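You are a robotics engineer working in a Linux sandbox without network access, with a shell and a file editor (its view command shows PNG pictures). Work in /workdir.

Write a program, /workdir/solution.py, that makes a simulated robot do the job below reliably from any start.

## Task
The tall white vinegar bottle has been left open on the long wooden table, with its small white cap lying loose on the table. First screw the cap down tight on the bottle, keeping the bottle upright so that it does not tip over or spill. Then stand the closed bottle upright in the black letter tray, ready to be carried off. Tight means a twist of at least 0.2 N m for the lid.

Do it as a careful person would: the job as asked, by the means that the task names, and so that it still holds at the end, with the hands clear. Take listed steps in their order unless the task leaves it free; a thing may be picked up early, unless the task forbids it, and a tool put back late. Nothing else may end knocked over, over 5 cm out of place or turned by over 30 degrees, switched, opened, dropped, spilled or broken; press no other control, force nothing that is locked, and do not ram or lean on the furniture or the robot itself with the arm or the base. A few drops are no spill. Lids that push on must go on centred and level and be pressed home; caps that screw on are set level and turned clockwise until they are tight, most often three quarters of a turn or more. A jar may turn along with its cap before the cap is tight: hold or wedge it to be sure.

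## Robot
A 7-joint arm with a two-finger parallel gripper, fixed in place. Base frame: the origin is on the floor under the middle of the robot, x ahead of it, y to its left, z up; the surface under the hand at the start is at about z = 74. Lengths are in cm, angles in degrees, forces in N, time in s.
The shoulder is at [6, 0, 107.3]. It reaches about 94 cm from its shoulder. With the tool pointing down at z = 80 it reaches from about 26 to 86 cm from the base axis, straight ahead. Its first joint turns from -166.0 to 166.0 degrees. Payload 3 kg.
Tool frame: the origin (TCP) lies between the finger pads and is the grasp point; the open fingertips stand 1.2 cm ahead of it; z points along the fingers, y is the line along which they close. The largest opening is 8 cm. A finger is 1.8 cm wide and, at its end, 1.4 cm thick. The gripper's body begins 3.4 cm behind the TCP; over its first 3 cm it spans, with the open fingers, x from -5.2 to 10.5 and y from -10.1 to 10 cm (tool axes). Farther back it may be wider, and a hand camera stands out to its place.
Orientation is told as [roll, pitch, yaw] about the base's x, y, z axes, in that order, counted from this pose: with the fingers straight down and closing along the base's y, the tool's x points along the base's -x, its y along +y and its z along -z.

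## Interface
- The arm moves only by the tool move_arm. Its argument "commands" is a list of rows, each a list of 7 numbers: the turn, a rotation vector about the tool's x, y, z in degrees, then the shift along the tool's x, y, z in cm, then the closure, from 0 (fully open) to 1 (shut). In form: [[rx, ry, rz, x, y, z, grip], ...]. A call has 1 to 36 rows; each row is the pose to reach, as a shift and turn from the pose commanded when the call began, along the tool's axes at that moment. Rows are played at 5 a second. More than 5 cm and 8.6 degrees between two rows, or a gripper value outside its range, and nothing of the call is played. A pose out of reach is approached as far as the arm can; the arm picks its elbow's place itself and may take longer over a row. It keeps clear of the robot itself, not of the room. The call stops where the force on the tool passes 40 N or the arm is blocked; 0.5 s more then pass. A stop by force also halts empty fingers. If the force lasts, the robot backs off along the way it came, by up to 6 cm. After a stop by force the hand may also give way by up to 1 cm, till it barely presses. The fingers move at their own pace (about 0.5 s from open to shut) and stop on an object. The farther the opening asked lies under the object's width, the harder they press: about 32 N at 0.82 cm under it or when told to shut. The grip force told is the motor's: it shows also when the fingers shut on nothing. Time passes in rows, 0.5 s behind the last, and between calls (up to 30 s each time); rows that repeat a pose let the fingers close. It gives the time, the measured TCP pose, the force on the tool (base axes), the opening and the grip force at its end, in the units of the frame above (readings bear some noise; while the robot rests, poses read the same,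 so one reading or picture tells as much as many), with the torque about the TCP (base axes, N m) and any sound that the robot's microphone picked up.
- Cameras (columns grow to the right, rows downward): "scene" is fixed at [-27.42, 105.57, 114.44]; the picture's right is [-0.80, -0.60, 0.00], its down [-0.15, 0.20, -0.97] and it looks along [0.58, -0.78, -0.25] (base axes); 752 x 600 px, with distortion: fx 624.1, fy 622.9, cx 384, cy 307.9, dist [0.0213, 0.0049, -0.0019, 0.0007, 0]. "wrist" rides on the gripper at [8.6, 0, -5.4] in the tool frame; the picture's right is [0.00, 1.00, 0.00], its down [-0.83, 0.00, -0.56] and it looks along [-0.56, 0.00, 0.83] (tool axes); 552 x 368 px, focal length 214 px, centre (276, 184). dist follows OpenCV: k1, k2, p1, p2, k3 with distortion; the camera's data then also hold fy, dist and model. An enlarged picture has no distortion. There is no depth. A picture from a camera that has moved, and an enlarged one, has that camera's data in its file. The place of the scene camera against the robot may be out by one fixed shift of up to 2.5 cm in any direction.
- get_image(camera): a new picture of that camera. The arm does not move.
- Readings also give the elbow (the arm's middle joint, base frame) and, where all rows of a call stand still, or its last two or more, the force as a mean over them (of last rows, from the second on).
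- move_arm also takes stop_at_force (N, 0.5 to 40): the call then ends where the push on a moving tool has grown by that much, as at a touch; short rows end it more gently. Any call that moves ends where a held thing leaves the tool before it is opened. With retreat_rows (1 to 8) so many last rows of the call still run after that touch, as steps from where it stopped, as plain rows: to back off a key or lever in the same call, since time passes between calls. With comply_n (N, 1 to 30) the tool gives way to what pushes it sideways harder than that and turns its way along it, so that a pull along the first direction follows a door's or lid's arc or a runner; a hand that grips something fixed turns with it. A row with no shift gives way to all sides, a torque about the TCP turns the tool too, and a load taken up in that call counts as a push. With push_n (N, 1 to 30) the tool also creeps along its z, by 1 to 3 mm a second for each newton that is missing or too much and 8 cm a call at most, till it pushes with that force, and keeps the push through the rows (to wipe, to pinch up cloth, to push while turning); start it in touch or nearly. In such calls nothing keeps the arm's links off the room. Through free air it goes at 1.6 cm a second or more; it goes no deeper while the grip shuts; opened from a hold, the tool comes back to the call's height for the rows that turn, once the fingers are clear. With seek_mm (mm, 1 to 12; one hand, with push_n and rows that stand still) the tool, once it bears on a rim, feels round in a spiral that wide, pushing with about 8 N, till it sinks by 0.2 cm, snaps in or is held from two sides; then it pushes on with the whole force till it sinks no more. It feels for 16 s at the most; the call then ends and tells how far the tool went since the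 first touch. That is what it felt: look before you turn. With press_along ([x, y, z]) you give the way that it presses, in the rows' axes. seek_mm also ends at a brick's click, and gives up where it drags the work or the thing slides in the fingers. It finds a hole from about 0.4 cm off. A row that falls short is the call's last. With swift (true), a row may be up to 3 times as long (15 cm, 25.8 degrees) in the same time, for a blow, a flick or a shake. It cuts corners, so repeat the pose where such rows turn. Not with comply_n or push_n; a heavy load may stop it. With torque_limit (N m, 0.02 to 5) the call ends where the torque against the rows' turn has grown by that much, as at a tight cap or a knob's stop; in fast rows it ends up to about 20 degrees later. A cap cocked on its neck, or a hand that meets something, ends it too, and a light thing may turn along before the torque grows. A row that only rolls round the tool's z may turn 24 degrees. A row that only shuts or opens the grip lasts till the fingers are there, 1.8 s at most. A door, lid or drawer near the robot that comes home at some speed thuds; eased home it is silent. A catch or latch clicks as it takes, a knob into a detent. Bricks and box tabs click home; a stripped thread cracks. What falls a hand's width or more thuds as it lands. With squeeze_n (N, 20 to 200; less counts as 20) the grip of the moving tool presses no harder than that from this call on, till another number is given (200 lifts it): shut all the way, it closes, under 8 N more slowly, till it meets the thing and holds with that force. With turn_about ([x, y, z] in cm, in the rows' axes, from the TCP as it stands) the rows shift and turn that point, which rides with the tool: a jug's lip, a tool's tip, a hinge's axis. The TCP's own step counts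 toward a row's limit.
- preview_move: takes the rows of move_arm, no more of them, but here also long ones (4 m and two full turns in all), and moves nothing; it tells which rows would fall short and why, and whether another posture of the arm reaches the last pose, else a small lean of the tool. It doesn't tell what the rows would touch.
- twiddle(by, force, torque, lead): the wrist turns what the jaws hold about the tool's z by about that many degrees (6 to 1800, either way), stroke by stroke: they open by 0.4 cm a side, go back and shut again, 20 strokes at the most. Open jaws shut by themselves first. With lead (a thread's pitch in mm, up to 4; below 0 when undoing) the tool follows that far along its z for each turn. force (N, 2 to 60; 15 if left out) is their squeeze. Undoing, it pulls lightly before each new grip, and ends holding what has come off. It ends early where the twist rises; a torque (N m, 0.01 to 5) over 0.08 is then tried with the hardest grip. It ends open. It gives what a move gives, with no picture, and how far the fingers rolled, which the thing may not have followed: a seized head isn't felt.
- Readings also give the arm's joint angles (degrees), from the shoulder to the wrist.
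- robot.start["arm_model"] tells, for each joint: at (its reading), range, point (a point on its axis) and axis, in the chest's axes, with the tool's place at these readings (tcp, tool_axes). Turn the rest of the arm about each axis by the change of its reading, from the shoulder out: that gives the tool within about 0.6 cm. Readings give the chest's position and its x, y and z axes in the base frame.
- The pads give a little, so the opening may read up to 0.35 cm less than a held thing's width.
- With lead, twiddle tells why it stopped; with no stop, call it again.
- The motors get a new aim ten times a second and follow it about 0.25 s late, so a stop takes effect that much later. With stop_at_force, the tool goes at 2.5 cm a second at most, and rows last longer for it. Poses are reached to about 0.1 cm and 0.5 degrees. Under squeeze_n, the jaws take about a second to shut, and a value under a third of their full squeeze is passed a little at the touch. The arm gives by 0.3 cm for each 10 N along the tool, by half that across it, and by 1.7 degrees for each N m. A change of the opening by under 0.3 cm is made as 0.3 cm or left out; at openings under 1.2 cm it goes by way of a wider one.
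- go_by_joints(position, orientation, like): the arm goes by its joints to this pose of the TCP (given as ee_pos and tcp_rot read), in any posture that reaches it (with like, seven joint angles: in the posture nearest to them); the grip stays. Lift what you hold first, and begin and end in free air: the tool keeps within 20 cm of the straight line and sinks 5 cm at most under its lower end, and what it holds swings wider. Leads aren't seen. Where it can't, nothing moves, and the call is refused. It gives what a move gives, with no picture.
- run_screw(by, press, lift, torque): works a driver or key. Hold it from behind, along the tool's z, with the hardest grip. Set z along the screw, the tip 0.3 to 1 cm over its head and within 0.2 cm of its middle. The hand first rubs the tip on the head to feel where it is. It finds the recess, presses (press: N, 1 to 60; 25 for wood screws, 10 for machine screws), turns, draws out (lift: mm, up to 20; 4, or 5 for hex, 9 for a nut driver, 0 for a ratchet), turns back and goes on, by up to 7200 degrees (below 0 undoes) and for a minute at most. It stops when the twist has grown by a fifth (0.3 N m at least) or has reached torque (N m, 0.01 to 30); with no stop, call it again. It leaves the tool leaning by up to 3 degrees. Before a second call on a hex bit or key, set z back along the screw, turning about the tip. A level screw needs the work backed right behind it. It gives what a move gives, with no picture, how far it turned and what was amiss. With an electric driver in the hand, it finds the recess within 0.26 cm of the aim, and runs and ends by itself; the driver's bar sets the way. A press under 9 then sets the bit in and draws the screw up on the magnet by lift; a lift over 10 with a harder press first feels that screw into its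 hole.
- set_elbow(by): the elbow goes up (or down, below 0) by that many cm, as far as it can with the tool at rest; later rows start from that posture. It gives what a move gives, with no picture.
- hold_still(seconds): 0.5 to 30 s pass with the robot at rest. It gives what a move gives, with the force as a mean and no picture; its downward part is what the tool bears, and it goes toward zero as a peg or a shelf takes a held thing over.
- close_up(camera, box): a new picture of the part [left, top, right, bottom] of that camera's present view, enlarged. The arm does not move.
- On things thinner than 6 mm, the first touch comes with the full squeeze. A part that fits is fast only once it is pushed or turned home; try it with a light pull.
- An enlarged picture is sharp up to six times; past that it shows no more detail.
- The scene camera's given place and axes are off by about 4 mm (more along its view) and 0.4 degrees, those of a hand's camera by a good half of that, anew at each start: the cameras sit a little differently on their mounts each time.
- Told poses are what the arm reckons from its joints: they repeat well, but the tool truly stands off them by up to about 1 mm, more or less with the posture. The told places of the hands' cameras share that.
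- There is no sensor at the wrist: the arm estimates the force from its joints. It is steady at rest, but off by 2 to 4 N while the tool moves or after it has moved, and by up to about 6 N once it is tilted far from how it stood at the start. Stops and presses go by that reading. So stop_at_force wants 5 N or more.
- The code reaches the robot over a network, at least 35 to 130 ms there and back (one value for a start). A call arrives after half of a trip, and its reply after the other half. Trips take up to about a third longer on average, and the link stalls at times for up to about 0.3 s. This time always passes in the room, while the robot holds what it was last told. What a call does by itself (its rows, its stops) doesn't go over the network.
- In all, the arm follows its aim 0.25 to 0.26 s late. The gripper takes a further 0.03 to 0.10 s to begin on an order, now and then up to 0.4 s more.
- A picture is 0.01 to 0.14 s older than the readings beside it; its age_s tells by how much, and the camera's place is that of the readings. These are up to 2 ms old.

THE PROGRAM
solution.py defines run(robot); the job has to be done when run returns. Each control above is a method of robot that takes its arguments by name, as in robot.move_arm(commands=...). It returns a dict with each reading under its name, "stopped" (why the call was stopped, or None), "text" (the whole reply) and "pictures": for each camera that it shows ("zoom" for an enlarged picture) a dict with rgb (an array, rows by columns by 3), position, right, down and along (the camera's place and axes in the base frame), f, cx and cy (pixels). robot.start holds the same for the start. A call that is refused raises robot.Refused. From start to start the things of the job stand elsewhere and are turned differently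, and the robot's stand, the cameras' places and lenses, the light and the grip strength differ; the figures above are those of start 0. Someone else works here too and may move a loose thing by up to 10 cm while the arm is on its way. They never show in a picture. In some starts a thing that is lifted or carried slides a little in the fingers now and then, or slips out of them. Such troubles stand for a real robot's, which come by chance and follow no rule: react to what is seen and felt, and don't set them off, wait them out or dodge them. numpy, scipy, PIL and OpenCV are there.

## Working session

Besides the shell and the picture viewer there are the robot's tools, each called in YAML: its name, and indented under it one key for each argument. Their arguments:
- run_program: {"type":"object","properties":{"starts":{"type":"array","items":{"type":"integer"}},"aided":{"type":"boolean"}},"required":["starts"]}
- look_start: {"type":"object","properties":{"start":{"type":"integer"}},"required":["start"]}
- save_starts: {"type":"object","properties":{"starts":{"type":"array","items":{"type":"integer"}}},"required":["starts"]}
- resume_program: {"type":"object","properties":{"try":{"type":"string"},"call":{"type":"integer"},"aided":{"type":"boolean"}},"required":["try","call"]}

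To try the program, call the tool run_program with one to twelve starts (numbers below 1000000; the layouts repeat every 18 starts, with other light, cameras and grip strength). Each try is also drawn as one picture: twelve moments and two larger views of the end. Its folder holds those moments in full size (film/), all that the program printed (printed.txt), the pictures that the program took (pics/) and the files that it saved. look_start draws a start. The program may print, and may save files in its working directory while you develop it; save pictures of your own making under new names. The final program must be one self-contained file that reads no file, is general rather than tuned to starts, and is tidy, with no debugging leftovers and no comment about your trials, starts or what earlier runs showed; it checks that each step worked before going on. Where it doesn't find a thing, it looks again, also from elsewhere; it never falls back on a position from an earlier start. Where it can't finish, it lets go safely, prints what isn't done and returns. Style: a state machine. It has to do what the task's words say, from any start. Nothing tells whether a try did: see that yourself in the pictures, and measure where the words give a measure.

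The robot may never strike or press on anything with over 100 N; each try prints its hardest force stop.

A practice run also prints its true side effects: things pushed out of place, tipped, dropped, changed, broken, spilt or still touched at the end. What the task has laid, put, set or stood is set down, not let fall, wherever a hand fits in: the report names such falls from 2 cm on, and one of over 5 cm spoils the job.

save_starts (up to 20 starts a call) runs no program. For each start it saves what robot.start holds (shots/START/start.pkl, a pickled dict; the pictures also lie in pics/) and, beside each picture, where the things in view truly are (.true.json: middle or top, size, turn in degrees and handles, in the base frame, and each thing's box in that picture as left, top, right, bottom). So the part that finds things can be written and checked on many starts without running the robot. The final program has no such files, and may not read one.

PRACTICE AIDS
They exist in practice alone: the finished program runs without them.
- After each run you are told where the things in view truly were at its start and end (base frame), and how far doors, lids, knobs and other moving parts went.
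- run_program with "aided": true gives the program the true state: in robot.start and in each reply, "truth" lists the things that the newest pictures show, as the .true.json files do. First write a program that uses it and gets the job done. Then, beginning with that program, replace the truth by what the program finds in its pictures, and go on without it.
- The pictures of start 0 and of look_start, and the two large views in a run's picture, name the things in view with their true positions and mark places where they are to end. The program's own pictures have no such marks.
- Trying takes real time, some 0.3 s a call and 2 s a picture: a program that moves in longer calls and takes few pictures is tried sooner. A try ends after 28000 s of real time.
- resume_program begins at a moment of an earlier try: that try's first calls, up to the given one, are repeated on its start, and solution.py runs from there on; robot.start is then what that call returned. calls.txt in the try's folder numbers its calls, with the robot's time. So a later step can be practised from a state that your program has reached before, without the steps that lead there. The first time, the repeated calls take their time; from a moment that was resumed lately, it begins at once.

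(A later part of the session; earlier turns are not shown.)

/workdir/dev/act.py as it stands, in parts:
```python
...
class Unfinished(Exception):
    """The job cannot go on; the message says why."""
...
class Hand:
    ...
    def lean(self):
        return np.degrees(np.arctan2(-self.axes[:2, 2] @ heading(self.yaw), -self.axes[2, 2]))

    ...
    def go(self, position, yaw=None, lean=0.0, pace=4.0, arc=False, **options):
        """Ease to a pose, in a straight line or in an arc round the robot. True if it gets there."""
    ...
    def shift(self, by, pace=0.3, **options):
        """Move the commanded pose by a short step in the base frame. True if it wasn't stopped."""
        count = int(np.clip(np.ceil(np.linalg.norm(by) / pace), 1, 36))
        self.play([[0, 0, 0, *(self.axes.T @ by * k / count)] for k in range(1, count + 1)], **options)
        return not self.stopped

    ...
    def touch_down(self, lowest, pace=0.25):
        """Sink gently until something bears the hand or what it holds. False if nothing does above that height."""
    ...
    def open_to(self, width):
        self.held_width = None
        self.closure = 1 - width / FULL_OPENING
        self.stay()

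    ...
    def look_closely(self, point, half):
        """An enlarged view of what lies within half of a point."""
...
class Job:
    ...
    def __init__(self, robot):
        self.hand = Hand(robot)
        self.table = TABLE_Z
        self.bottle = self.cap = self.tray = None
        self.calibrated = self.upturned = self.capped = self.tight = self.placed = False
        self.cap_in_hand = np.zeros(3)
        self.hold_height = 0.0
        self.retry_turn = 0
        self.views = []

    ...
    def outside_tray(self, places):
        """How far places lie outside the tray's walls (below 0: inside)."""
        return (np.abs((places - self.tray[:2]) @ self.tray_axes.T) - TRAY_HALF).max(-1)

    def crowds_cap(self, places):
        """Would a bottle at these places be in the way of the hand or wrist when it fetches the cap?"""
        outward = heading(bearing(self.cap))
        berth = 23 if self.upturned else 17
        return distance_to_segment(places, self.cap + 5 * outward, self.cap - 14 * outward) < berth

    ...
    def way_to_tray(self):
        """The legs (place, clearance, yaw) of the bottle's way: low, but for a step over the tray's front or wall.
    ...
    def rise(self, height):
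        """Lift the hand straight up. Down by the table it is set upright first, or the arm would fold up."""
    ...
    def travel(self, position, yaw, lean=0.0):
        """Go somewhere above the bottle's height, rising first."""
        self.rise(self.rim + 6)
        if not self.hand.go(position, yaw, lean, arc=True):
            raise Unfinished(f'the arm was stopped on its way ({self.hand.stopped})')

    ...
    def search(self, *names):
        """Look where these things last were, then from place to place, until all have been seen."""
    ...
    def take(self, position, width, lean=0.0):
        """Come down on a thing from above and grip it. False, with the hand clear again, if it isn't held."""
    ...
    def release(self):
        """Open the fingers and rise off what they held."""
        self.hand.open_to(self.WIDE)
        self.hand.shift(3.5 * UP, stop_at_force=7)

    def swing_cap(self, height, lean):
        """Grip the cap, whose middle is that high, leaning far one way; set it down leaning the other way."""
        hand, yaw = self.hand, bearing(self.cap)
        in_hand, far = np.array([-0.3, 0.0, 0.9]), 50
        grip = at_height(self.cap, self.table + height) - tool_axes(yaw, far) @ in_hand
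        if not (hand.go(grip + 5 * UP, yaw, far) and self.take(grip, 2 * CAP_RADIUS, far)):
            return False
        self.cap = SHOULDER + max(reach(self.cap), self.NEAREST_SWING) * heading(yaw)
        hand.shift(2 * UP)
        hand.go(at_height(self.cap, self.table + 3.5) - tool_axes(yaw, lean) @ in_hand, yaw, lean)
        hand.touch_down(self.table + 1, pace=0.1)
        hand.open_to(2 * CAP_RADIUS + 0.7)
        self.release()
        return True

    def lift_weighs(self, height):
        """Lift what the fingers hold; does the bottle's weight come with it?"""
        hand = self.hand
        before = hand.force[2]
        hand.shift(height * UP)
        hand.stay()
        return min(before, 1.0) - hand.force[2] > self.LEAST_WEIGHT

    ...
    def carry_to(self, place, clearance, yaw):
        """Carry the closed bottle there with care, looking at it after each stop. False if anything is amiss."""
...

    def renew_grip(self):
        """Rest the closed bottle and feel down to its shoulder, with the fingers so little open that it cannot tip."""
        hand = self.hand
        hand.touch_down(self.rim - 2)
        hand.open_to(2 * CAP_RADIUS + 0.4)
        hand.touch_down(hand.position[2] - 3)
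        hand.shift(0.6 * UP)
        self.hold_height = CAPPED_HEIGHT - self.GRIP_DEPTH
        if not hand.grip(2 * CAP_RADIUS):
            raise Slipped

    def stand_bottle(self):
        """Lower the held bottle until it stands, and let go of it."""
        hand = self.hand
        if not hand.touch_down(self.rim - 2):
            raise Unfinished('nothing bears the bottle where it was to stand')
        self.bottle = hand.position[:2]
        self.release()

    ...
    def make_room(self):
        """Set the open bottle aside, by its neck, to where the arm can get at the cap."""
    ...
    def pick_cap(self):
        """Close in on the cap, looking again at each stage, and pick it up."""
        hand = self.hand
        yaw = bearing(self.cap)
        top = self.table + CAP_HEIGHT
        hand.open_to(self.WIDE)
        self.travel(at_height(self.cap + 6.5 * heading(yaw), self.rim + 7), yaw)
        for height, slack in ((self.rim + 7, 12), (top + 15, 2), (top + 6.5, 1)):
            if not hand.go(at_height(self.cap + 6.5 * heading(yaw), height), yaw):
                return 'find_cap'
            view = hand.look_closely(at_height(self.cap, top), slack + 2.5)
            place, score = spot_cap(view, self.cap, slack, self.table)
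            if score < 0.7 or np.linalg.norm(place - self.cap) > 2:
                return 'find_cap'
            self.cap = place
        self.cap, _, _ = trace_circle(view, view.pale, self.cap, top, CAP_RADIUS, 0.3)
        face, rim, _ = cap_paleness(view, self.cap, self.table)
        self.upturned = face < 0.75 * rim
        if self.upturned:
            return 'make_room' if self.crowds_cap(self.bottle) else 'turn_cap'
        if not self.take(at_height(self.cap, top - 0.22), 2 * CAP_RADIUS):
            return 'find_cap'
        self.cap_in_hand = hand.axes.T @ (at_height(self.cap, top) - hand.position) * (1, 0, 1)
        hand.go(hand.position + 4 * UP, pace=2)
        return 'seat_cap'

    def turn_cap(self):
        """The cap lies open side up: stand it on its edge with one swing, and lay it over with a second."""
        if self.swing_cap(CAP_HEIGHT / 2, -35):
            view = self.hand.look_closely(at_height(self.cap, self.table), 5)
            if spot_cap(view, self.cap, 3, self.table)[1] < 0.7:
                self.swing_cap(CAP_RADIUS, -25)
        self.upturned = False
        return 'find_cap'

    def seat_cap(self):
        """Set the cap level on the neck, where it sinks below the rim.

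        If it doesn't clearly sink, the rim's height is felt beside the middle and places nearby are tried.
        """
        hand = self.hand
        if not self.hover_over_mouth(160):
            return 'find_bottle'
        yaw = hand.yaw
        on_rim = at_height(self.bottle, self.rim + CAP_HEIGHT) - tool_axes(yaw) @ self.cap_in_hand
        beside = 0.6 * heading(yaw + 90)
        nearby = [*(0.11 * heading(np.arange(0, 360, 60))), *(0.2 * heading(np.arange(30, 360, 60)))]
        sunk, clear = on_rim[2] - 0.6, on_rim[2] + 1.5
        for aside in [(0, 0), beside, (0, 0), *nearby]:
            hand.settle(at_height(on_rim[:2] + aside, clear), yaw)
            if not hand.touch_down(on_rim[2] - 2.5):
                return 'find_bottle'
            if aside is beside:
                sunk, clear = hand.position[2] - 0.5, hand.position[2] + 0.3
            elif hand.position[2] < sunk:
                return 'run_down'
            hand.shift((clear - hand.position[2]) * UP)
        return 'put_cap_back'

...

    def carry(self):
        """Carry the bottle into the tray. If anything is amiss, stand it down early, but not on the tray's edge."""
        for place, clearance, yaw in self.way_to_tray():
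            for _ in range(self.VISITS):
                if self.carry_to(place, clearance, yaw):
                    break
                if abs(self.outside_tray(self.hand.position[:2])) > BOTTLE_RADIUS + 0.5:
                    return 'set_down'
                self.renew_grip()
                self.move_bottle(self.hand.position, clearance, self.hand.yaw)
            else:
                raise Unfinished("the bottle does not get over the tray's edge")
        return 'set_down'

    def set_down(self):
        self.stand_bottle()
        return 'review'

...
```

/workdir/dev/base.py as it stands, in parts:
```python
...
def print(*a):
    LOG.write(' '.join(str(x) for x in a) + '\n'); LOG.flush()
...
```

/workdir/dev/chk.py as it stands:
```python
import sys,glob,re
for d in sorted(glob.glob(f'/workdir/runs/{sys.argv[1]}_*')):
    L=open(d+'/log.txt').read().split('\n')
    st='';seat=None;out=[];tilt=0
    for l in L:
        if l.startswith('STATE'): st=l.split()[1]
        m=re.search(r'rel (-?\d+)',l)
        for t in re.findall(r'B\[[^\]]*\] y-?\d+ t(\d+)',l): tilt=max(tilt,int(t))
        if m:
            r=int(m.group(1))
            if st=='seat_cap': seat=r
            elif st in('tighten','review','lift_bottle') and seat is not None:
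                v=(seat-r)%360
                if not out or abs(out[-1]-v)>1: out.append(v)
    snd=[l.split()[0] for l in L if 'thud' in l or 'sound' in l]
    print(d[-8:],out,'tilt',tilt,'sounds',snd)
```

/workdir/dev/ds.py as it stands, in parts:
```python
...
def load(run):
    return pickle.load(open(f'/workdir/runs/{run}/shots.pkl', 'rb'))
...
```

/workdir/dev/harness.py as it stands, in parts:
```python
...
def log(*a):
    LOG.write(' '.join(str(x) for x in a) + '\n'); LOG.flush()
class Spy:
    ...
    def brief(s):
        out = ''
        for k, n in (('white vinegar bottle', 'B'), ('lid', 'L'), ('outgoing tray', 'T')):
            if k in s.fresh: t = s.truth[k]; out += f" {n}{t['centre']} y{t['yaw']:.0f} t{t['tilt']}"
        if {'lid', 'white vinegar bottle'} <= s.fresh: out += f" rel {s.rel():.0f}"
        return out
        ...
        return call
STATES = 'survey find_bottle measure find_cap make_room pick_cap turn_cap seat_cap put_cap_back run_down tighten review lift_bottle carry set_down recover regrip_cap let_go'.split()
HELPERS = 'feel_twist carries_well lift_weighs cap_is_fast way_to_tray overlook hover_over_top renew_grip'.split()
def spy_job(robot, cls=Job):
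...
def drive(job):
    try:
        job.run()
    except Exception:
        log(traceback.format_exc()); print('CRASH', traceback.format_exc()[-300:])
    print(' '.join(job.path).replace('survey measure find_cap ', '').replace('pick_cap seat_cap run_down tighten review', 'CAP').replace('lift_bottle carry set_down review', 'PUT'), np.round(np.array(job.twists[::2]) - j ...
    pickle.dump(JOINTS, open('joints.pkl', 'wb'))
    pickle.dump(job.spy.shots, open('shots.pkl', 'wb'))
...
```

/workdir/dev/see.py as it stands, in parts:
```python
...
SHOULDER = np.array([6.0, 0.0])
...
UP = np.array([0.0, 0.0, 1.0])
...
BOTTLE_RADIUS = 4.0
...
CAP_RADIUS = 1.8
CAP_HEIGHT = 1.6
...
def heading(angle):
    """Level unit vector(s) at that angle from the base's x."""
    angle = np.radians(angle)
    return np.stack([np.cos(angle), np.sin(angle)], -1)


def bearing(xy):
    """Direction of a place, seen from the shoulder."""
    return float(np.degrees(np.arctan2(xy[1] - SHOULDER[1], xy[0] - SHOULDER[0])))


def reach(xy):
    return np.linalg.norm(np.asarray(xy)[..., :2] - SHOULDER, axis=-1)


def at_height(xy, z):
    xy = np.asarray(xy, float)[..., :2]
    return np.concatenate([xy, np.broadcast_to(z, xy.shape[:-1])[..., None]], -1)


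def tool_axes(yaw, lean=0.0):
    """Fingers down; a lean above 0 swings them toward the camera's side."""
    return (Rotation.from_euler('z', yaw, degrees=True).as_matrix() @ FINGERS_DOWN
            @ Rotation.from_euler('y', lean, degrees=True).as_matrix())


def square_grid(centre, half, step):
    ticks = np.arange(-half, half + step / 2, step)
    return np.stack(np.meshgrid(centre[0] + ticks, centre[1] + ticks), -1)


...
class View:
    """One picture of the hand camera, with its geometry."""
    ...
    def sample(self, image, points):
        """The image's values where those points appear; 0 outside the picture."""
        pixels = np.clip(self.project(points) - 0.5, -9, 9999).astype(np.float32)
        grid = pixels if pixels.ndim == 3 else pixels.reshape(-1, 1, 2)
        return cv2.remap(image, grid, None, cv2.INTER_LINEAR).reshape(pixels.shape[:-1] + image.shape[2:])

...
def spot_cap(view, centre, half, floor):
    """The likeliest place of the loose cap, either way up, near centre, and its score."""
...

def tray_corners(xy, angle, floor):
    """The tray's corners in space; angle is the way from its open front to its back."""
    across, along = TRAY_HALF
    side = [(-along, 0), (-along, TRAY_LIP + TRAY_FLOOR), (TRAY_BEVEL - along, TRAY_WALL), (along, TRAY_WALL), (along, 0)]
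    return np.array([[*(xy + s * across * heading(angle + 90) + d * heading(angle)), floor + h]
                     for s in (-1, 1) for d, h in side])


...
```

```bash
cd /workdir/dev && python3 - <<'E'
s=open('act.py').read()
s=s.replace(s[s.index("    def renew_grip(self):"):s.index("    def stand_bottle(self):")],'')
s=s.replace(s[s.index("    def carry(self):"):s.index("    def set_down(self):")],'''    def carry(self):
        """Carry the bottle into the tray. If anything is amiss, stand it down early, but not on the tray's edge."""
        hand = self.hand
        for place, clearance, yaw in self.way_to_tray():
            if self.carry_to(place, clearance, yaw):
                continue
            for _ in range(3):
                if abs(self.outside_tray(hand.position[:2])) < BOTTLE_RADIUS + 0.5:
                    hand.shift(UP)
                    hand.go(at_height(place, hand.position[2]), yaw, hand.lean, pace=1.5, stop_at_force=6)
            break
        return 'set_down'

''')
s=s.replace(s[s.index("    def swing_cap(self"):s.index("    def lift_weighs(self")],'''    def swing_cap(self, height, yaw, first, last):
        """Grip the cap, whose middle is that high, at that yaw and the first lean; set it down at the last lean."""
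        hand, outward = self.hand, bearing(self.cap)
        in_hand = np.array([-0.3, 0.0, 0.9])
        grip = at_height(self.cap, self.table + height) - tool_axes(yaw, first) @ in_hand
        if not (hand.go(grip + 5 * UP, yaw, first) and self.take(grip, 2 * CAP_RADIUS, first)):
            return False
        self.cap = SHOULDER + max(reach(self.cap), self.NEAREST_SWING) * heading(outward)
        hand.shift(2 * UP)
        hand.go(at_height(self.cap, self.table + 3.5) - tool_axes(outward, last) @ in_hand, outward, last)
        hand.touch_down(self.table + 1, pace=0.1)
        hand.open_to(2 * CAP_RADIUS + 0.7)
        self.release()
        return True

''')
s=s.replace(s[s.index("    def turn_cap(self):"):s.index("    def seat_cap(self):")],'''    def turn_cap(self):
        """The cap lies open side up: stand it on its edge with one swing, and lay it over with a second."""
        if self.swing_cap(CAP_HEIGHT / 2, bearing(self.cap), 50, -35):
            view = self.hand.look_closely(at_height(self.cap, self.table), 5)
            if spot_cap(view, self.cap, 3, self.table)[1] < 0.7:
                self.swing_cap(CAP_RADIUS, bearing(self.cap), 50, -25)
        self.fallen = False
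        return 'find_cap'

    def lay_cap(self):
        """No cap lies flat where one was seen. If it stands on its edge there, lay it over, either way up."""
        for height in (25, 12):
            view = self.hand.look_closely(at_height(self.cap, self.table + CAP_RADIUS), 6)
            found = spot_standing_cap(view, self.cap, self.table)
            if found is None:
                return 'find_cap'
            self.cap, axis = found
            self.fallen, outward = True, bearing(self.cap)
            if self.crowds_cap(self.bottle):
                return 'make_room'
            self.hand.go(at_height(self.cap + 8.6 * heading(outward), self.table + height), outward)
        self.swing_cap(CAP_RADIUS, outward + (axis - outward + 90) % 180 - 90, 0, 50)
        return 'find_cap'

''')
s=s.replace("self.upturned","self.fallen")
s=s.replace("""            if score < 0.7 or np.linalg.norm(place - self.cap) > 2:
                return 'find_cap'
""","""            if score < 0.7:
                return 'lay_cap'
            if np.linalg.norm(place - self.cap) > 2:
                return 'find_cap'
""")
open('act.py','w').write(s)
s=open('see.py').read()
s=s.replace('''def tray_corners(''','''def spot_standing_cap(view, centre, floor):
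    """A cap on its edge near centre, seen from straight above: its place and the direction of its axis, or None."""
    grid = square_grid(centre, 5, 0.1)
    patches, count = ndimage.label(view.sample(view.pale, at_height(grid, floor + CAP_RADIUS)) > 0.2)
    for label in range(1, count + 1):
        xy, size, angle = cv2.minAreaRect(grid[patches == label].astype(np.float32))
        if np.abs(np.sort(size) - (CAP_HEIGHT, 2 * CAP_RADIUS)).max() < 0.6:
            return np.array(xy), angle + 90 * (size[0] > size[1])
    return None


def tray_corners(''')
open('see.py','w').write(s)
s=open('harness.py').read()
s=s.replace(" renew_grip'","'").replace("turn_cap seat_cap","turn_cap lay_cap seat_cap")
open('harness.py','w').write(s)
E
cat > t_edge.py <<'E'
import pickle,sys
exec(open('see.py').read())
for run in sys.argv[1:]:
  for s in pickle.load(open(f'/workdir/runs/{run}/shots.pkl','rb')):
    t=[t for t in s['truth'] or [] if t['name']=='lid']
    if s['name']=='close_up' and t and 60<t[0]['tilt']<120 and s['state'] in('pick_cap','lay_cap'):
        v=View(s['pic'],s['told'],s['mount']); c=np.array(t[0]['centre'][:2])
        grid = square_grid(c, 5, 0.1); P=v.sample(v.pale, at_height(grid, s['table'] + CAP_RADIUS))
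        pts=grid[P>0.2].astype(np.float32)
        print(run,s['n'],s['last']['ee_pos'],c,t[0]['yaw'],spot_standing_cap(v,c+0.5,s['table']),np.round(cv2.minAreaRect(pts)[1],2),np.round([np.median(P),P.max()],2),round(spot_cap(v,c,3,s['table'])[1],2))
E
python3 t_edge.py 028_start1 | head -5
cat > inject4.py <<'E'

def run(robot):
    job = spy_job(robot)
    g0 = job.seat_cap; done = []
    L = {0: (43, 18), 3: (54, 21), 12: (47, 28), 13: (43, 25)}
    def seat_cap():
        if done: return g0()
        done.append(1); h = job.hand
        yaw = bearing(job.cap); job.fallen = True
        h.go(at_height(job.cap, job.table + 1.45), yaw); job.release()
        if job.crowds_cap(job.bottle):
            done.pop(); job.rise(job.rim + 6); job.make_room(); job.search('cap', 'bottle'); done.append(1)
            job.travel(at_height(job.cap + 6.5 * heading(yaw), job.rim + 7), yaw); h.go(at_height(job.cap + 6.5 * heading(yaw), job.table + 9), yaw)
            job.cap = spot_cap(h.look_closely(at_height(job.cap, job.table), 4), job.cap, 2, job.table)[0]
        job.swing_cap(CAP_HEIGHT / 2, yaw, 50, -35)
        job.rise(job.table + 9)
        turn = int(job.tray[0] * 1000) % 150 - 75
        if job.take(at_height(job.cap, job.table + 2.7), 3.6):
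            h.shift(0.5 * UP); h.go(h.position, yaw + turn); h.touch_down(job.table + 1, pace=0.1); job.release()
        h.go(at_height(job.cap + 6.5 * heading(yaw), job.table + 16), yaw)
        h.look_closely(at_height(job.cap, job.table), 14)
        log('INJECT stood', turn, job.spy.brief()); print('turn', turn)
        job.fallen = False
        return 'find_cap'
    job.seat_cap = seat_cap
    def stop(): raise Unfinished('test over')
    job.tighten = stop
    drive(job)
E
cat see.py act.py harness.py inject4.py > ../solution.py
```

```text
028_start1 190 [49.18, 21.06, 106.32] [43.2 18.3] 116.0 (array([43.24000168, 18.3200016 ]), 26.56505012512207) [1.88 3.76] [-0.02  1.07] 0.0
028_start1 196 [49.17, 21.2, 106.34] [43.2 18.3] 116.0 (array([43.27020264, 18.29554939]), 24.44398307800293) [1.9  3.77] [-0.01  1.04] 0.0
028_start1 202 [48.9, 21.29, 106.34] [43.2 18.3] 116.0 (array([43.25000381, 18.25      ]), 26.56505012512207) [1.92 3.71] [-0.03  1.05] 0.0
028_start1 208 [49.15, 21.02, 106.42] [43.2 18.3] 116.0 (array([43.26000595, 18.2800045 ]), 26.56505012512207) [1.88 3.76] [-0.01  1.06] 0.0
028_start1 214 [49.17, 21.22, 106.39] [43.2 18.3] 116.0 (array([43.22000122, 18.26000023]), 26.56505012512207) [1.88 3.76] [-0.01  1.08] 0.0
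```

run_program:
  starts: [0,3,12,13,16,9,11,7]
  aided: true

```text
start 0: the program ran to its end; ended at 213 s after 118 calls; force stops 0; side effects: none; picture: runs/034_start0/film.png
truly, at the start (base frame, cm): white vinegar bottle middle [12.3, 34.1, 86.6], turned -58.0 degrees; outgoing tray middle [14.3, 64.5, 77.0], turned -45.0 degrees; lid middle [43.1, 17.7, 74.8], turned -45.0 degrees; contract middle [55.3, 27.0, 74.2], turned 43.0 degrees
truly, at the end (base frame, cm): white vinegar bottle middle [12.4, 34.1, 86.6], turned -71.0 degrees; outgoing tray middle [14.3, 64.5, 77.0], turned -45.0 degrees; lid middle [12.4, 34.1, 98.9], turned -56.0 degrees; letter middle [29.1, 44.7, 74.1], turned -48.0 degrees
truly, parts that move: letter scale tare button slides from 0 (shut) to 2 (open) mm: -0 at the start, -0 to -0 on the way, -0 at the end
turn 1
Stopping: test over.
Not done: the cap is not known to be screwed down tight.
Not done: the bottle is not known to stand in the tray.
pick_cap find_cap pick_cap lay_cap find_cap pick_cap seat_cap run_down let_go []

start 3: the program ran to its end; ended at 280 s after 170 calls; force stops 0; side effects: none; picture: runs/034_start3/film.png
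truly, at the start (base frame, cm): white vinegar bottle middle [27.6, 30.5, 86.6], turned -51.0 degrees; outgoing tray middle [33.8, 77.3, 77.0], turned -51.0 degrees
truly, at the end (base frame, cm): white vinegar bottle middle [28.3, 36.6, 86.6], turned -59.0 degrees; outgoing tray middle [33.8, 77.3, 77.0], turned -51.0 degrees; lid middle [28.3, 36.6, 98.9], turned -91.0 degrees
turn 13
Stopping: test over.
Not done: the cap is not known to be screwed down tight.
Not done: the bottle is not known to stand in the tray.
pick_cap make_room find_cap pick_cap lay_cap find_cap pick_cap seat_cap run_down let_go []

start 12: the program ran to its end; ended at 208 s after 121 calls; force stops 0; side effects: none; picture: runs/034_start12/film.png
truly, at the start (base frame, cm): white vinegar bottle middle [26.4, 44.8, 86.6], turned 28.0 degrees; outgoing tray middle [22.0, 84.0, 77.0], turned -45.0 degrees; lid middle [46.7, 28.3, 74.8], turned -45.0 degrees
truly, at the end (base frame, cm): white vinegar bottle middle [26.3, 44.8, 86.6], turned 17.0 degrees; outgoing tray middle [22.0, 84.0, 77.0], turned -45.0 degrees; lid middle [26.3, 44.8, 98.9], turned -48.0 degrees; letter middle [36.9, 64.2, 74.1], turned -48.0 degrees
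turn 24
Stopping: test over.
Not done: the cap is not known to be screwed down tight.
Not done: the bottle is not known to stand in the tray.
pick_cap find_cap pick_cap lay_cap find_cap pick_cap seat_cap run_down let_go []

start 13: the program ran to its end; ended at 171 s after 97 calls; force stops 0; side effects: none; picture: runs/034_start13/film.png
truly, at the start (base frame, cm): white vinegar bottle middle [17.0, 37.8, 86.6], turned -177.0 degrees; outgoing tray middle [17.7, 75.0, 77.0], turned -45.0 degrees; lid middle [43.1, 24.7, 74.8], turned -45.0 degrees
truly, at the end (base frame, cm): white vinegar bottle middle [17.2, 38.2, 86.6], turned 171.0 degrees; outgoing tray middle [17.7, 75.0, 77.0], turned -45.0 degrees; lid middle [17.2, 38.2, 98.9], turned -85.0 degrees; letter middle [32.6, 55.2, 74.1], turned -48.0 degrees
Stopping: test over.
Not done: the cap is not known to be screwed down tight.
Not done: the bottle is not known to stand in the tray.
pick_cap recover find_cap pick_cap seat_cap run_down let_go []

start 16: the program ran to its end; ended at 352 s after 215 calls; force stops 0; side effects: none; picture: runs/034_start16/film.png
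truly, at the start (base frame, cm): white vinegar bottle middle [24.7, 34.3, 86.6], turned 29.0 degrees; outgoing tray middle [19.0, 76.2, 77.0], turned -45.0 degrees; lid middle [46.7, 28.3, 74.8], turned -45.0 degrees
truly, at the end (base frame, cm): white vinegar bottle middle [19.2, 45.3, 86.6], turned 28.0 degrees; outgoing tray middle [19.0, 76.2, 77.0], turned -45.0 degrees; lid middle [19.2, 45.3, 98.9], turned -46.0 degrees; letter middle [33.8, 56.4, 74.1], turned -48.0 degrees
turn -73
Stopping: test over.
Not done: the cap is not known to be screwed down tight.
Not done: the bottle is not known to stand in the tray.
pick_cap make_room recover find_cap make_room find_cap pick_cap find_cap pick_cap turn_cap find_cap pick_cap seat_cap run_down let_go []

start 9: the program ran to its end; ended at 367 s after 195 calls; force stops 0; side effects: none; picture: runs/034_start9/film.png
truly, at the start (base frame, cm): white vinegar bottle middle [18.0, 33.5, 86.6], turned 36.0 degrees; outgoing tray middle [16.6, 73.9, 77.0], turned -45.0 degrees
truly, at the end (base frame, cm): white vinegar bottle middle [71.2, -2.1, 86.6], turned -51.0 degrees; outgoing tray middle [16.6, 73.9, 77.0], turned -45.0 degrees; lid middle [71.2, -2.1, 98.9], turned -175.0 degrees; articles of association middle [81.7, 12.4, 74.2], turned 44.0 degrees
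turn -44
Stopping: test over.
Not done: the cap is not known to be screwed down tight.
Not done: the bottle is not known to stand in the tray.
pick_cap make_room find_cap pick_cap lay_cap make_room find_cap pick_cap lay_cap find_cap pick_cap seat_cap run_down let_go []

start 11: the program ran to its end; ended at 239 s after 136 calls; force stops 0; side effects: none; picture: runs/034_start11/film.png
truly, at the start (base frame, cm): white vinegar bottle middle [28.1, 29.8, 86.6], turned -133.0 degrees; outgoing tray middle [28.5, 71.6, 77.0], turned -45.0 degrees
truly, at the end (base frame, cm): white vinegar bottle middle [28.1, 36.3, 86.6], turned -140.0 degrees; outgoing tray middle [28.5, 71.6, 77.0], turned -45.0 degrees; lid middle [28.1, 36.3, 98.9], turned -119.0 degrees; letter middle [43.3, 51.8, 74.1], turned -48.0 degrees
turn 14
Stopping: test over.
Not done: the cap is not known to be screwed down tight.
Not done: the bottle is not known to stand in the tray.
pick_cap make_room find_cap pick_cap lay_cap find_cap pick_cap seat_cap run_down let_go []

start 7: the program ran to its end; ended at 290 s after 166 calls; force stops 0; side effects: none; picture: runs/034_start7/film.png
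truly, at the start (base frame, cm): white vinegar bottle middle [68.4, 27.7, 86.6], turned -64.0 degrees; outgoing tray middle [36.0, 79.2, 77.0], turned -45.0 degrees
truly, at the end (base frame, cm): white vinegar bottle middle [68.2, 0.3, 86.6], turned -103.0 degrees; outgoing tray middle [36.0, 79.2, 77.0], turned -45.0 degrees; lid middle [68.2, 0.3, 98.9], turned -176.0 degrees
turn 24
Stopping: test over.
Not done: the cap is not known to be screwed down tight.
Not done: the bottle is not known to stand in the tray.
make_room find_cap pick_cap make_room find_cap pick_cap lay_cap find_cap pick_cap seat_cap run_down let_go []
```

```bash
cd /workdir/dev && cp act.py act_v7.py && cp see.py see_v7.py && cat see.py act.py harness.py > ../solution.py
```

```text
(no output)
```

run_program:
  starts: [75,76,77,78,79,80,81,82,83,84,85,86]
  aided: true

```text
start 75: the program ran to its end; ended at 233 s after 143 calls; force stops 0; side effects: none; picture: runs/035_start75/film.png
truly, at the start (base frame, cm): white vinegar bottle middle [27.6, 30.5, 86.6], turned -51.0 degrees; outgoing tray middle [33.9, 77.3, 77.0], turned -51.0 degrees
truly, at the end (base frame, cm): white vinegar bottle middle [34.2, 75.2, 87.0], turned -139.0 degrees; outgoing tray middle [33.9, 77.3, 77.0], turned -51.0 degrees; lid middle [34.2, 75.2, 99.2], turned 142.0 degrees
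truly, parts that move: label printer print button slides from 0 (shut) to 2 (open) mm: -0 at the start, -0 to -0 on the way, -0 at the end; label printer power button slides from 0 (shut) to 2 (open) mm: -0 at the start, -0 to -0 on the way, -0 at the end
CAP PUT [0.31]

start 76: the program ran to its end; ended at 238 s after 137 calls; force stops 0; side effects: none; picture: runs/035_start76/film.png
truly, at the start (base frame, cm): white vinegar bottle middle [31.5, 21.7, 86.6], turned 135.0 degrees; outgoing tray middle [32.5, 77.8, 77.0], turned -36.0 degrees; lid middle [43.1, 17.7, 74.8], turned -45.0 degrees
truly, at the end (base frame, cm): white vinegar bottle middle [32.1, 75.7, 87.0], turned 64.0 degrees; outgoing tray middle [32.5, 77.8, 77.0], turned -36.0 degrees; lid middle [32.1, 75.7, 99.2], turned 148.0 degrees
truly, parts that move: label printer print button slides from 0 (shut) to 2 (open) mm: -0 at the start, -0 to -0 on the way, -0 at the end; label printer power button slides from 0 (shut) to 2 (open) mm: -0 at the start, -0 to -0 on the way, -0 at the end; label printer lid turns from 0 (shut) to 100 (open) degrees: -0 at the start, -0 to -0 on the way, -0 at the end
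make_room find_cap CAP PUT [0.26]

start 77: the program ran to its end; ended at 280 s after 146 calls; force stops 0; side effects: none; picture: runs/035_start77/film.png
truly, at the start (base frame, cm): white vinegar bottle middle [48.2, 6.5, 86.6], turned 57.0 degrees; outgoing tray middle [22.5, 65.7, 77.0], turned -45.0 degrees; letter middle [37.4, 45.9, 74.1], turned -48.0 degrees; lid middle [50.2, 17.7, 74.8], turned -45.0 degrees
truly, at the end (base frame, cm): white vinegar bottle middle [22.7, 65.5, 87.0], turned 17.0 degrees; outgoing tray middle [22.5, 65.7, 77.0], turned -45.0 degrees; lid middle [22.7, 65.5, 99.2], turned 153.0 degrees
make_room find_cap CAP PUT [0.27]

start 78: the program ran to its end; ended at 247 s after 140 calls; force stops 0; side effects: none; picture: runs/035_start78/film.png
truly, at the start (base frame, cm): white vinegar bottle middle [36.6, 22.3, 86.6], turned 38.0 degrees; outgoing tray middle [25.6, 80.5, 77.0], turned -45.0 degrees
truly, at the end (base frame, cm): white vinegar bottle middle [25.2, 78.1, 87.0], turned -26.0 degrees; outgoing tray middle [25.6, 80.5, 77.0], turned -45.0 degrees; lid middle [25.2, 78.1, 99.2], turned 147.0 degrees
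make_room find_cap CAP PUT [0.25]

start 79: the program ran to its end; ended at 347 s after 187 calls; force stops 1, the hardest at 40 N; side effects: none; picture: runs/035_start79/film.png
truly, at the start (base frame, cm): white vinegar bottle middle [68.4, 27.7, 86.6], turned -64.0 degrees; outgoing tray middle [36.0, 79.2, 77.0], turned -45.0 degrees
truly, at the end (base frame, cm): white vinegar bottle middle [35.4, 74.4, 87.0], turned 137.0 degrees; outgoing tray middle [36.0, 79.2, 77.0], turned -45.0 degrees; lid middle [35.4, 74.4, 99.2], turned 45.0 degrees
truly, parts that move: label printer power button slides from 0 (shut) to 2 (open) mm: -0 at the start, -0 to -0 on the way, -0 at the end; label printer print button slides from 0 (shut) to 2 (open) mm: -0 at the start, -0 to -0 on the way, -0 at the end
make_room find_cap pick_cap seat_cap run_down tighten tighten review PUT [0.1  0.32]

start 80: the program ran to its end; ended at 250 s after 146 calls; force stops 0; side effects: none; picture: runs/035_start80/film.png
truly, at the start (base frame, cm): white vinegar bottle middle [36.2, 36.3, 86.6], turned -54.0 degrees; outgoing tray middle [27.6, 78.4, 77.0], turned -45.0 degrees
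truly, at the end (base frame, cm): white vinegar bottle middle [27.2, 77.1, 87.0], turned -133.0 degrees; outgoing tray middle [27.6, 78.4, 77.0], turned -45.0 degrees; lid middle [27.2, 77.1, 99.2], turned 142.0 degrees
make_room find_cap CAP PUT [0.33]

start 81: the program ran to its end; ended at 213 s after 128 calls; force stops 0; side effects: none; picture: runs/035_start81/film.png
truly, at the start (base frame, cm): white vinegar bottle middle [18.0, 33.4, 86.6], turned 36.0 degrees; outgoing tray middle [16.6, 73.9, 77.0], turned -45.0 degrees; lid middle [43.1, 24.7, 74.8], turned -45.0 degrees
truly, at the end (base frame, cm): white vinegar bottle middle [16.5, 73.6, 87.0], turned -57.0 degrees; outgoing tray middle [16.6, 73.9, 77.0], turned -45.0 degrees; lid middle [16.5, 73.6, 99.2], turned 148.0 degrees
CAP PUT [0.29]

start 82: the program ran to its end; ended at 455 s after 259 calls; force stops 0; side effects: none; picture: runs/035_start82/film.png
truly, at the start (base frame, cm): white vinegar bottle middle [43.3, 19.6, 86.6], turned 166.0 degrees; outgoing tray middle [25.4, 75.6, 77.0], turned -45.0 degrees
truly, at the end (base frame, cm): white vinegar bottle middle [25.3, 76.0, 87.0], turned 98.0 degrees; outgoing tray middle [25.4, 75.6, 77.0], turned -45.0 degrees; lid middle [25.3, 76.0, 99.2], turned 135.0 degrees
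make_room recover find_cap make_room recover find_cap make_room recover find_cap make_room find_cap CAP lift_bottle set_down review lift_bottle set_down review PUT PUT [0.28]

start 83: the program ran to its end; ended at 259 s after 158 calls; force stops 0; side effects: none; picture: runs/035_start83/film.png
truly, at the start (base frame, cm): white vinegar bottle middle [28.1, 29.8, 86.6], turned -133.0 degrees; outgoing tray middle [28.5, 71.6, 77.0], turned -45.0 degrees
truly, at the end (base frame, cm): white vinegar bottle middle [28.6, 71.2, 87.0], turned 142.0 degrees; outgoing tray middle [28.5, 71.6, 77.0], turned -45.0 degrees; lid middle [28.6, 71.2, 99.2], turned 150.0 degrees
CAP PUT [0.28]

start 84: the program ran to its end; ended at 213 s after 128 calls; force stops 0; side effects: none; picture: runs/035_start84/film.png
truly, at the start (base frame, cm): white vinegar bottle middle [26.4, 44.8, 86.6], turned 28.0 degrees; outgoing tray middle [22.1, 84.0, 77.0], turned -45.0 degrees
truly, at the end (base frame, cm): white vinegar bottle middle [21.2, 78.8, 87.0], turned -54.0 degrees; outgoing tray middle [22.1, 84.0, 77.0], turned -45.0 degrees; lid middle [21.2, 78.8, 99.2], turned 156.0 degrees
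CAP PUT [0.25]

start 85: the program ran to its end; ended at 325 s after 200 calls; force stops 0; side effects: none; picture: runs/035_start85/film.png
truly, at the start (base frame, cm): white vinegar bottle middle [17.0, 37.8, 86.6], turned -177.0 degrees; outgoing tray middle [17.7, 75.0, 77.0], turned -45.0 degrees
truly, at the end (base frame, cm): white vinegar bottle middle [18.1, 75.1, 87.0], turned -59.0 degrees; outgoing tray middle [17.7, 75.0, 77.0], turned -45.0 degrees; lid middle [18.1, 75.1, 99.2], turned 3.0 degrees
CAP lift_bottle set_down review lift_bottle set_down review tighten review PUT [0.25 0.28]

start 86: the program ran to its end; ended at 261 s after 151 calls; force stops 0; side effects: none; picture: runs/035_start86/film.png
truly, at the start (base frame, cm): white vinegar bottle middle [36.9, 26.9, 86.6], turned -80.0 degrees; outgoing tray middle [18.2, 68.4, 77.0], turned -45.0 degrees
truly, at the end (base frame, cm): white vinegar bottle middle [18.1, 68.3, 87.0], turned -148.0 degrees; outgoing tray middle [18.2, 68.4, 77.0], turned -45.0 degrees; lid middle [18.1, 68.3, 99.2], turned 148.0 degrees
make_room find_cap CAP PUT [0.28]
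```

run_program:
  starts: [87,88,89,90,91,92,93,94,95,96,97,98]
  aided: true

```text
start 87: the program ran to its end; ended at 242 s after 139 calls; force stops 0; side effects: none; picture: runs/036_start87/film.png
truly, at the start (base frame, cm): white vinegar bottle middle [54.6, 31.4, 86.6], turned -148.0 degrees; outgoing tray middle [29.9, 78.4, 77.0], turned -48.0 degrees
truly, at the end (base frame, cm): white vinegar bottle middle [29.8, 76.5, 87.0], turned 145.0 degrees; outgoing tray middle [29.9, 78.4, 77.0], turned -48.0 degrees; lid middle [29.8, 76.5, 99.2], turned 143.0 degrees
truly, parts that move: label printer power button slides from 0 (shut) to 2 (open) mm: -0 at the start, -0 to -0 on the way, -0 at the end
make_room find_cap CAP PUT [0.25]

start 88: the program ran to its end; ended at 292 s after 184 calls; force stops 0; side effects: none; picture: runs/036_start88/film.png
truly, at the start (base frame, cm): white vinegar bottle middle [24.7, 34.3, 86.6], turned 29.0 degrees; outgoing tray middle [19.0, 76.2, 77.0], turned -45.0 degrees; letter middle [33.8, 56.4, 74.1], turned -48.0 degrees
truly, at the end (base frame, cm): white vinegar bottle middle [18.7, 75.9, 87.0], turned -162.0 degrees; outgoing tray middle [19.0, 76.2, 77.0], turned -45.0 degrees; lid middle [18.7, 75.9, 99.2], turned 41.0 degrees
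pick_cap seat_cap run_down tighten tighten review PUT [0.19 0.39]

start 89: the program ran to its end; ended at 258 s after 160 calls; force stops 0; side effects: none; picture: runs/036_start89/film.png
truly, at the start (base frame, cm): white vinegar bottle middle [36.9, 26.0, 86.6], turned -91.0 degrees; outgoing tray middle [18.9, 69.2, 77.0], turned -45.0 degrees; lid middle [46.7, 21.2, 74.8], turned -45.0 degrees
truly, at the end (base frame, cm): white vinegar bottle middle [18.9, 68.8, 87.0], turned -155.0 degrees; outgoing tray middle [18.9, 69.2, 77.0], turned -45.0 degrees; lid middle [18.9, 68.8, 99.2], turned 148.0 degrees
make_room find_cap CAP PUT [0.28]

start 90: the program ran to its end; ended at 198 s after 118 calls; force stops 0; side effects: none; picture: runs/036_start90/film.png
truly, at the start (base frame, cm): white vinegar bottle middle [12.3, 34.1, 86.6], turned -57.0 degrees; outgoing tray middle [14.3, 64.5, 77.0], turned -45.0 degrees; letter middle [29.1, 44.7, 74.1], turned -48.0 degrees
truly, at the end (base frame, cm): white vinegar bottle middle [14.5, 64.5, 87.0], turned -157.0 degrees; outgoing tray middle [14.3, 64.5, 77.0], turned -45.0 degrees; lid middle [14.5, 64.5, 99.2], turned 160.0 degrees
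CAP PUT [0.45]

start 91: the program ran to its end; ended at 263 s after 155 calls; force stops 0; side effects: none; picture: runs/036_start91/film.png
truly, at the start (base frame, cm): white vinegar bottle middle [29.5, 35.9, 86.6], turned 109.0 degrees; outgoing tray middle [17.6, 74.9, 77.0], turned -45.0 degrees
truly, at the end (base frame, cm): white vinegar bottle middle [17.8, 75.0, 87.0], turned 31.0 degrees; outgoing tray middle [17.6, 74.9, 77.0], turned -45.0 degrees; lid middle [17.8, 75.0, 99.2], turned 152.0 degrees
make_room find_cap CAP PUT [0.3]

start 92: the program ran to its end; ended at 364 s after 228 calls; force stops 0; side effects: none; picture: runs/036_start92/film.png
truly, at the start (base frame, cm): white vinegar bottle middle [36.8, 23.3, 86.6], turned -97.0 degrees; outgoing tray middle [25.0, 81.6, 77.0], turned -43.0 degrees; lid middle [46.7, 28.3, 74.8], turned -45.0 degrees
truly, at the end (base frame, cm): white vinegar bottle middle [23.8, 77.9, 87.0], turned -178.0 degrees; outgoing tray middle [25.0, 81.6, 77.0], turned -43.0 degrees; lid middle [23.8, 77.9, 99.2], turned 128.0 degrees
make_room find_cap CAP PUT lift_bottle set_down review lift_bottle set_down review PUT PUT [0.27]

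start 93: the program ran to its end; ended at 221 s after 131 calls; force stops 0; side effects: none; picture: runs/036_start93/film.png
truly, at the start (base frame, cm): white vinegar bottle middle [27.6, 30.5, 86.6], turned -51.0 degrees; outgoing tray middle [33.8, 77.3, 77.0], turned -51.0 degrees
truly, at the end (base frame, cm): white vinegar bottle middle [33.1, 75.5, 87.0], turned -139.0 degrees; outgoing tray middle [33.8, 77.3, 77.0], turned -51.0 degrees; lid middle [33.1, 75.5, 99.2], turned 146.0 degrees
truly, parts that move: label printer power button slides from 0 (shut) to 2 (open) mm: -0 at the start, -0 to -0 on the way, -0 at the end; label printer print button slides from 0 (shut) to 2 (open) mm: -0 at the start, -0 to -0 on the way, -0 at the end
CAP PUT [0.25]

start 94: the program ran to its end; ended at 303 s after 185 calls; force stops 0; side effects: none; picture: runs/036_start94/film.png
truly, at the start (base frame, cm): white vinegar bottle middle [31.5, 21.7, 86.6], turned 135.0 degrees; outgoing tray middle [32.5, 77.8, 77.0], turned -36.0 degrees; lid middle [43.1, 17.7, 74.8], turned -45.0 degrees
truly, at the end (base frame, cm): white vinegar bottle middle [31.4, 75.8, 87.0], turned 30.0 degrees; outgoing tray middle [32.5, 77.8, 77.0], turned -36.0 degrees; lid middle [31.4, 75.8, 99.2], turned 115.0 degrees
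truly, parts that move: label printer power button slides from 0 (shut) to 2 (open) mm: -0 at the start, -0 to -0 on the way, -0 at the end; label printer print button slides from 0 (shut) to 2 (open) mm: -0 at the start, -0 to -0 on the way, -0 at the end; label printer lid turns from 0 (shut) to 100 (open) degrees: -0 at the start, -0 to -0 on the way, -0 at the end
make_room find_cap CAP lift_bottle set_down review PUT PUT [0.24]

start 95: the program ran to its end; ended at 271 s after 142 calls; force stops 0; side effects: none; picture: runs/036_start95/film.png
truly, at the start (base frame, cm): white vinegar bottle middle [48.2, 6.5, 86.6], turned 57.0 degrees; outgoing tray middle [22.5, 65.7, 77.0], turned -45.0 degrees; lid middle [50.2, 17.7, 74.8], turned -45.0 degrees
truly, at the end (base frame, cm): white vinegar bottle middle [22.9, 65.7, 87.0], turned 18.0 degrees; outgoing tray middle [22.5, 65.7, 77.0], turned -45.0 degrees; lid middle [22.9, 65.7, 99.2], turned 155.0 degrees
make_room find_cap CAP PUT [0.25]

start 96: the program ran to its end; ended at 246 s after 140 calls; force stops 0; side effects: none; picture: runs/036_start96/film.png
truly, at the start (base frame, cm): white vinegar bottle middle [36.6, 22.4, 86.6], turned 39.0 degrees; outgoing tray middle [25.6, 80.5, 77.0], turned -45.0 degrees; lid middle [50.2, 24.8, 74.8], turned -45.0 degrees
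truly, at the end (base frame, cm): white vinegar bottle middle [25.3, 78.1, 87.0], turned -24.0 degrees; outgoing tray middle [25.6, 80.5, 77.0], turned -45.0 degrees; lid middle [25.3, 78.1, 99.2], turned 149.0 degrees
make_room find_cap CAP PUT [0.28]

start 97: the program ran to its end; ended at 470 s after 262 calls; force stops 2, the hardest at 40 N; side effects: none; picture: runs/036_start97/film.png
truly, at the start (base frame, cm): white vinegar bottle middle [68.4, 27.6, 86.6], turned -64.0 degrees; outgoing tray middle [36.1, 79.2, 77.0], turned -45.0 degrees
truly, at the end (base frame, cm): white vinegar bottle middle [34.2, 75.5, 87.0], turned -134.0 degrees; outgoing tray middle [36.1, 79.2, 77.0], turned -45.0 degrees
truly, parts that move: label printer power button slides from 0 (shut) to 2 (open) mm: -0 at the start, -0 to -0 on the way, -0 at the end; label printer print button slides from 0 (shut) to 2 (open) mm: -0 at the start, -0 to -0 on the way, -0 at the end
Stopping: cannot see the tray.
Not done: the bottle is not known to stand in the tray.
make_room find_cap pick_cap recover find_cap pick_cap find_cap pick_cap find_cap CAP PUT PUT let_go [0.22]

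start 98: the program ran to its end; ended at 375 s after 230 calls; force stops 1, the hardest at 40 N; side effects: none; picture: runs/036_start98/film.png
truly, at the start (base frame, cm): white vinegar bottle middle [36.2, 36.3, 86.6], turned -54.0 degrees; outgoing tray middle [27.6, 78.4, 77.0], turned -45.0 degrees
truly, at the end (base frame, cm): white vinegar bottle middle [27.6, 77.1, 87.0], turned -148.0 degrees; outgoing tray middle [27.6, 78.4, 77.0], turned -45.0 degrees; lid middle [27.6, 77.1, 99.2], turned 158.0 degrees
make_room find_cap pick_cap seat_cap recover find_cap pick_cap seat_cap recover find_cap CAP lift_bottle carry set_down recover review PUT PUT [0.22]
```

```bash
cd /workdir; python3 dev/chk.py 035; python3 dev/chk.py 036; grep -n "STATE\|END\|overlook\|40 N" runs/036_start97/log.txt | sed 's/ r=\[[^]]*\]//; s/(the readings.*//' | cut -c1-190 | sed -n 1,110p
```

```text
_start75 [246, 269] tilt 0 sounds []
_start76 [247, 270] tilt 1 sounds []
_start77 [243, 270] tilt 0 sounds []
_start78 [249, 270] tilt 1 sounds []
_start79 [247, 271] tilt 1 sounds []
_start80 [246, 270] tilt 1 sounds []
_start81 [249, 271] tilt 0 sounds []
_start82 [246, 270] tilt 2 sounds []
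_start83 [247, 270] tilt 0 sounds []
_start84 [246, 270] tilt 1 sounds []
_start85 [247, 270] tilt 1 sounds []
_start86 [246, 270] tilt 0 sounds []
_start87 [246, 270] tilt 0 sounds []
_start88 [244, 269] tilt 0 sounds []
_start89 [246, 269] tilt 1 sounds []
_start90 [246, 270] tilt 0 sounds []
_start91 [247, 270] tilt 1 sounds []
_start92 [247, 270] tilt 2 sounds []
_start93 [247, 270] tilt 1 sounds []
_start94 [248, 271] tilt 1 sounds []
_start95 [247, 269] tilt 1 sounds []
_start96 [245, 270] tilt 1 sounds []
_start97 [246, 269] tilt 1 sounds []
_start98 [248, 271] tilt 1 sounds ['73']
1:STATE survey
4:  HELP overlook {'bottle', 'cap'}
7:  HELP overlook {'bottle', 'cap'}
10:  HELP overlook {'bottle', 'cap'}
13:  HELP overlook {'bottle', 'cap'}
16:  HELP overlook {'bottle', 'cap'}
19:  HELP overlook {'cap'}
22:  HELP overlook {'cap'}
25:  HELP overlook {'cap'}
28:  HELP overlook {'bottle', 'cap', 'tray'}
29:  END survey -> measure bottle [68.67 27.54] cap [53.88 21.15] tray [36.45 78.9  44.02] table 74.0
30:STATE measure
41:  END measure -> find_cap bottle [68.46 27.58] cap [53.88 21.15] tray [36.45 78.9  44.02] table 73.71
42:STATE find_cap
46:  HELP overlook {'bottle', 'cap', 'tray'}
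47:  END find_cap -> make_room bottle [68.82 27.82] cap [53.82 21.16] tray [36.25 79.95 45.92] table 73.71
48:STATE make_room
51:  HELP overlook {'bottle', 'cap', 'tray'}
68:  END make_room -> find_cap bottle [71.13 10.02] cap [53.85 21.13] tray [36.17 79.19 44.59] table 73.71
69:STATE find_cap
73:  HELP overlook {'cap', 'tray'}
76:  HELP overlook {'bottle', 'cap'}
77:  END find_cap -> pick_cap bottle [71.1  10.14] cap [53.84 21.34] tray [36.38 79.83 45.34] table 73.71
78:STATE pick_cap
94:STATE recover
97:  END recover -> find_cap bottle [71.1  10.14] cap [53.61 21.05] tray [36.38 79.83 45.34] table 73.71
98:STATE find_cap
102:  HELP overlook {'cap', 'tray'}
105:  HELP overlook {'bottle', 'cap'}
106:  END find_cap -> pick_cap bottle [71.17 10.17] cap [54.33 20.86] tray [36.41 79.92 45.39] table 73.71
107:STATE pick_cap
121:  89 t=153.2 n=3  p=[54.09, 20.72, 75.24] F=[0.6, -0.6, 1.3] Mz=-0.03 o=4.88 g=0.0 q7=2.5 stopped in row 1: the force on the tool passed its limit at 40 N 
124:  END pick_cap -> find_cap bottle [71.17 10.17] cap [54.01 20.59] tray [36.41 79.92 45.39] table 73.71
125:STATE find_cap
129:  HELP overlook {'cap', 'tray'}
132:  HELP overlook {'bottle', 'cap'}
133:  END find_cap -> pick_cap bottle [71.11 10.11] cap [54.11 20.9 ] tray [36.41 79.78 46.16] table 73.71
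134:STATE pick_cap
148:  110 t=184.7 n=3  p=[54.08, 20.74, 75.25] F=[-0.5, -2.1, 1.0] Mz=-0.05 o=5.78 g=0.0 q7=2.4 stopped in row 1: the force on the tool passed its limit at 40 N 
151:  END pick_cap -> find_cap bottle [71.11 10.11] cap [54.01 20.66] tray [36.41 79.78 46.16] table 73.71
152:STATE find_cap
156:  HELP overlook {'cap', 'tray'}
159:  HELP overlook {'bottle', 'cap'}
160:  END find_cap -> pick_cap bottle [71.17 10.14] cap [54.33 20.57] tray [36.34 79.84 45.49] table 73.71
161:STATE pick_cap
174:  END pick_cap -> seat_cap bottle [71.17 10.14] cap [54.23 20.44] tray [36.34 79.84 45.49] table 73.71
175:STATE seat_cap
185:  END seat_cap -> run_down bottle [71.06 10.13] cap [54.23 20.44] tray [36.34 79.84 45.49] table 73.71
186:STATE run_down
193:  END run_down -> tighten bottle [71.08 10.13] cap [54.23 20.44] tray [36.34 79.84 45.49] table 73.71
194:STATE tighten
238:  END tighten -> review bottle [71.15  9.86] cap [54.23 20.44] tray [36.34 79.84 45.49] table 73.71
239:STATE review
244:  HELP overlook {'bottle'}
247:  HELP overlook {'tray'}
248:  END review -> lift_bottle bottle [71.17  9.97] cap [54.23 20.44] tray [36.43 79.22 43.87] table 73.71
249:STATE lift_bottle
264:  END lift_bottle -> carry bottle [71.07  9.82] cap [54.23 20.44] tray [36.43 79.22 43.87] table 73.71
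265:STATE carry
271:  END carry -> set_down bottle [71.07  9.82] cap [54.23 20.44] tray [36.43 79.22 43.87] table 73.71
272:STATE set_down
276:  END set_down -> review bottle [61.15 20.34] cap [54.23 20.44] tray [36.43 79.22 43.87] table 73.71
277:STATE review
281:  HELP overlook {'bottle', 'tray'}
282:  END review -> lift_bottle bottle [61.42 20.02] cap [54.23 20.44] tray [36.25 79.79 43.53] table 73.71
283:STATE lift_bottle
297:  END lift_bottle -> carry bottle [61.34 19.9 ] cap [54.23 20.44] tray [36.25 79.79 43.53] table 73.71
298:STATE carry
319:  END carry -> set_down bottle [61.34 19.9 ] cap [54.23 20.44] tray [36.25 79.79 43.53] table 73.71
320:STATE set_down
325:  END set_down -> review bottle [34.07 74.91] cap [54.23 20.44] tray [36.25 79.79 43.53] table 73.71
326:STATE review
330:  HELP overlook {'bottle'}
333:  HELP overlook {'bottle'}
336:  HELP overlook set()
339:  HELP overlook {'bottle'}
342:  HELP overlook set()
345:  HELP overlook {'bottle'}
348:  HELP overlook set()
351:  HELP overlook {'bottle'}
355:  HELP overlook set()
358:  HELP overlook set()
361:  HELP overlook set()
364:  HELP overlook set()
365:STATE let_go
366:  END let_go -> None bottle [34.13 76.2 ] cap [54.23 20.44] tray [36.25 79.79 43.53] table 73.71
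```

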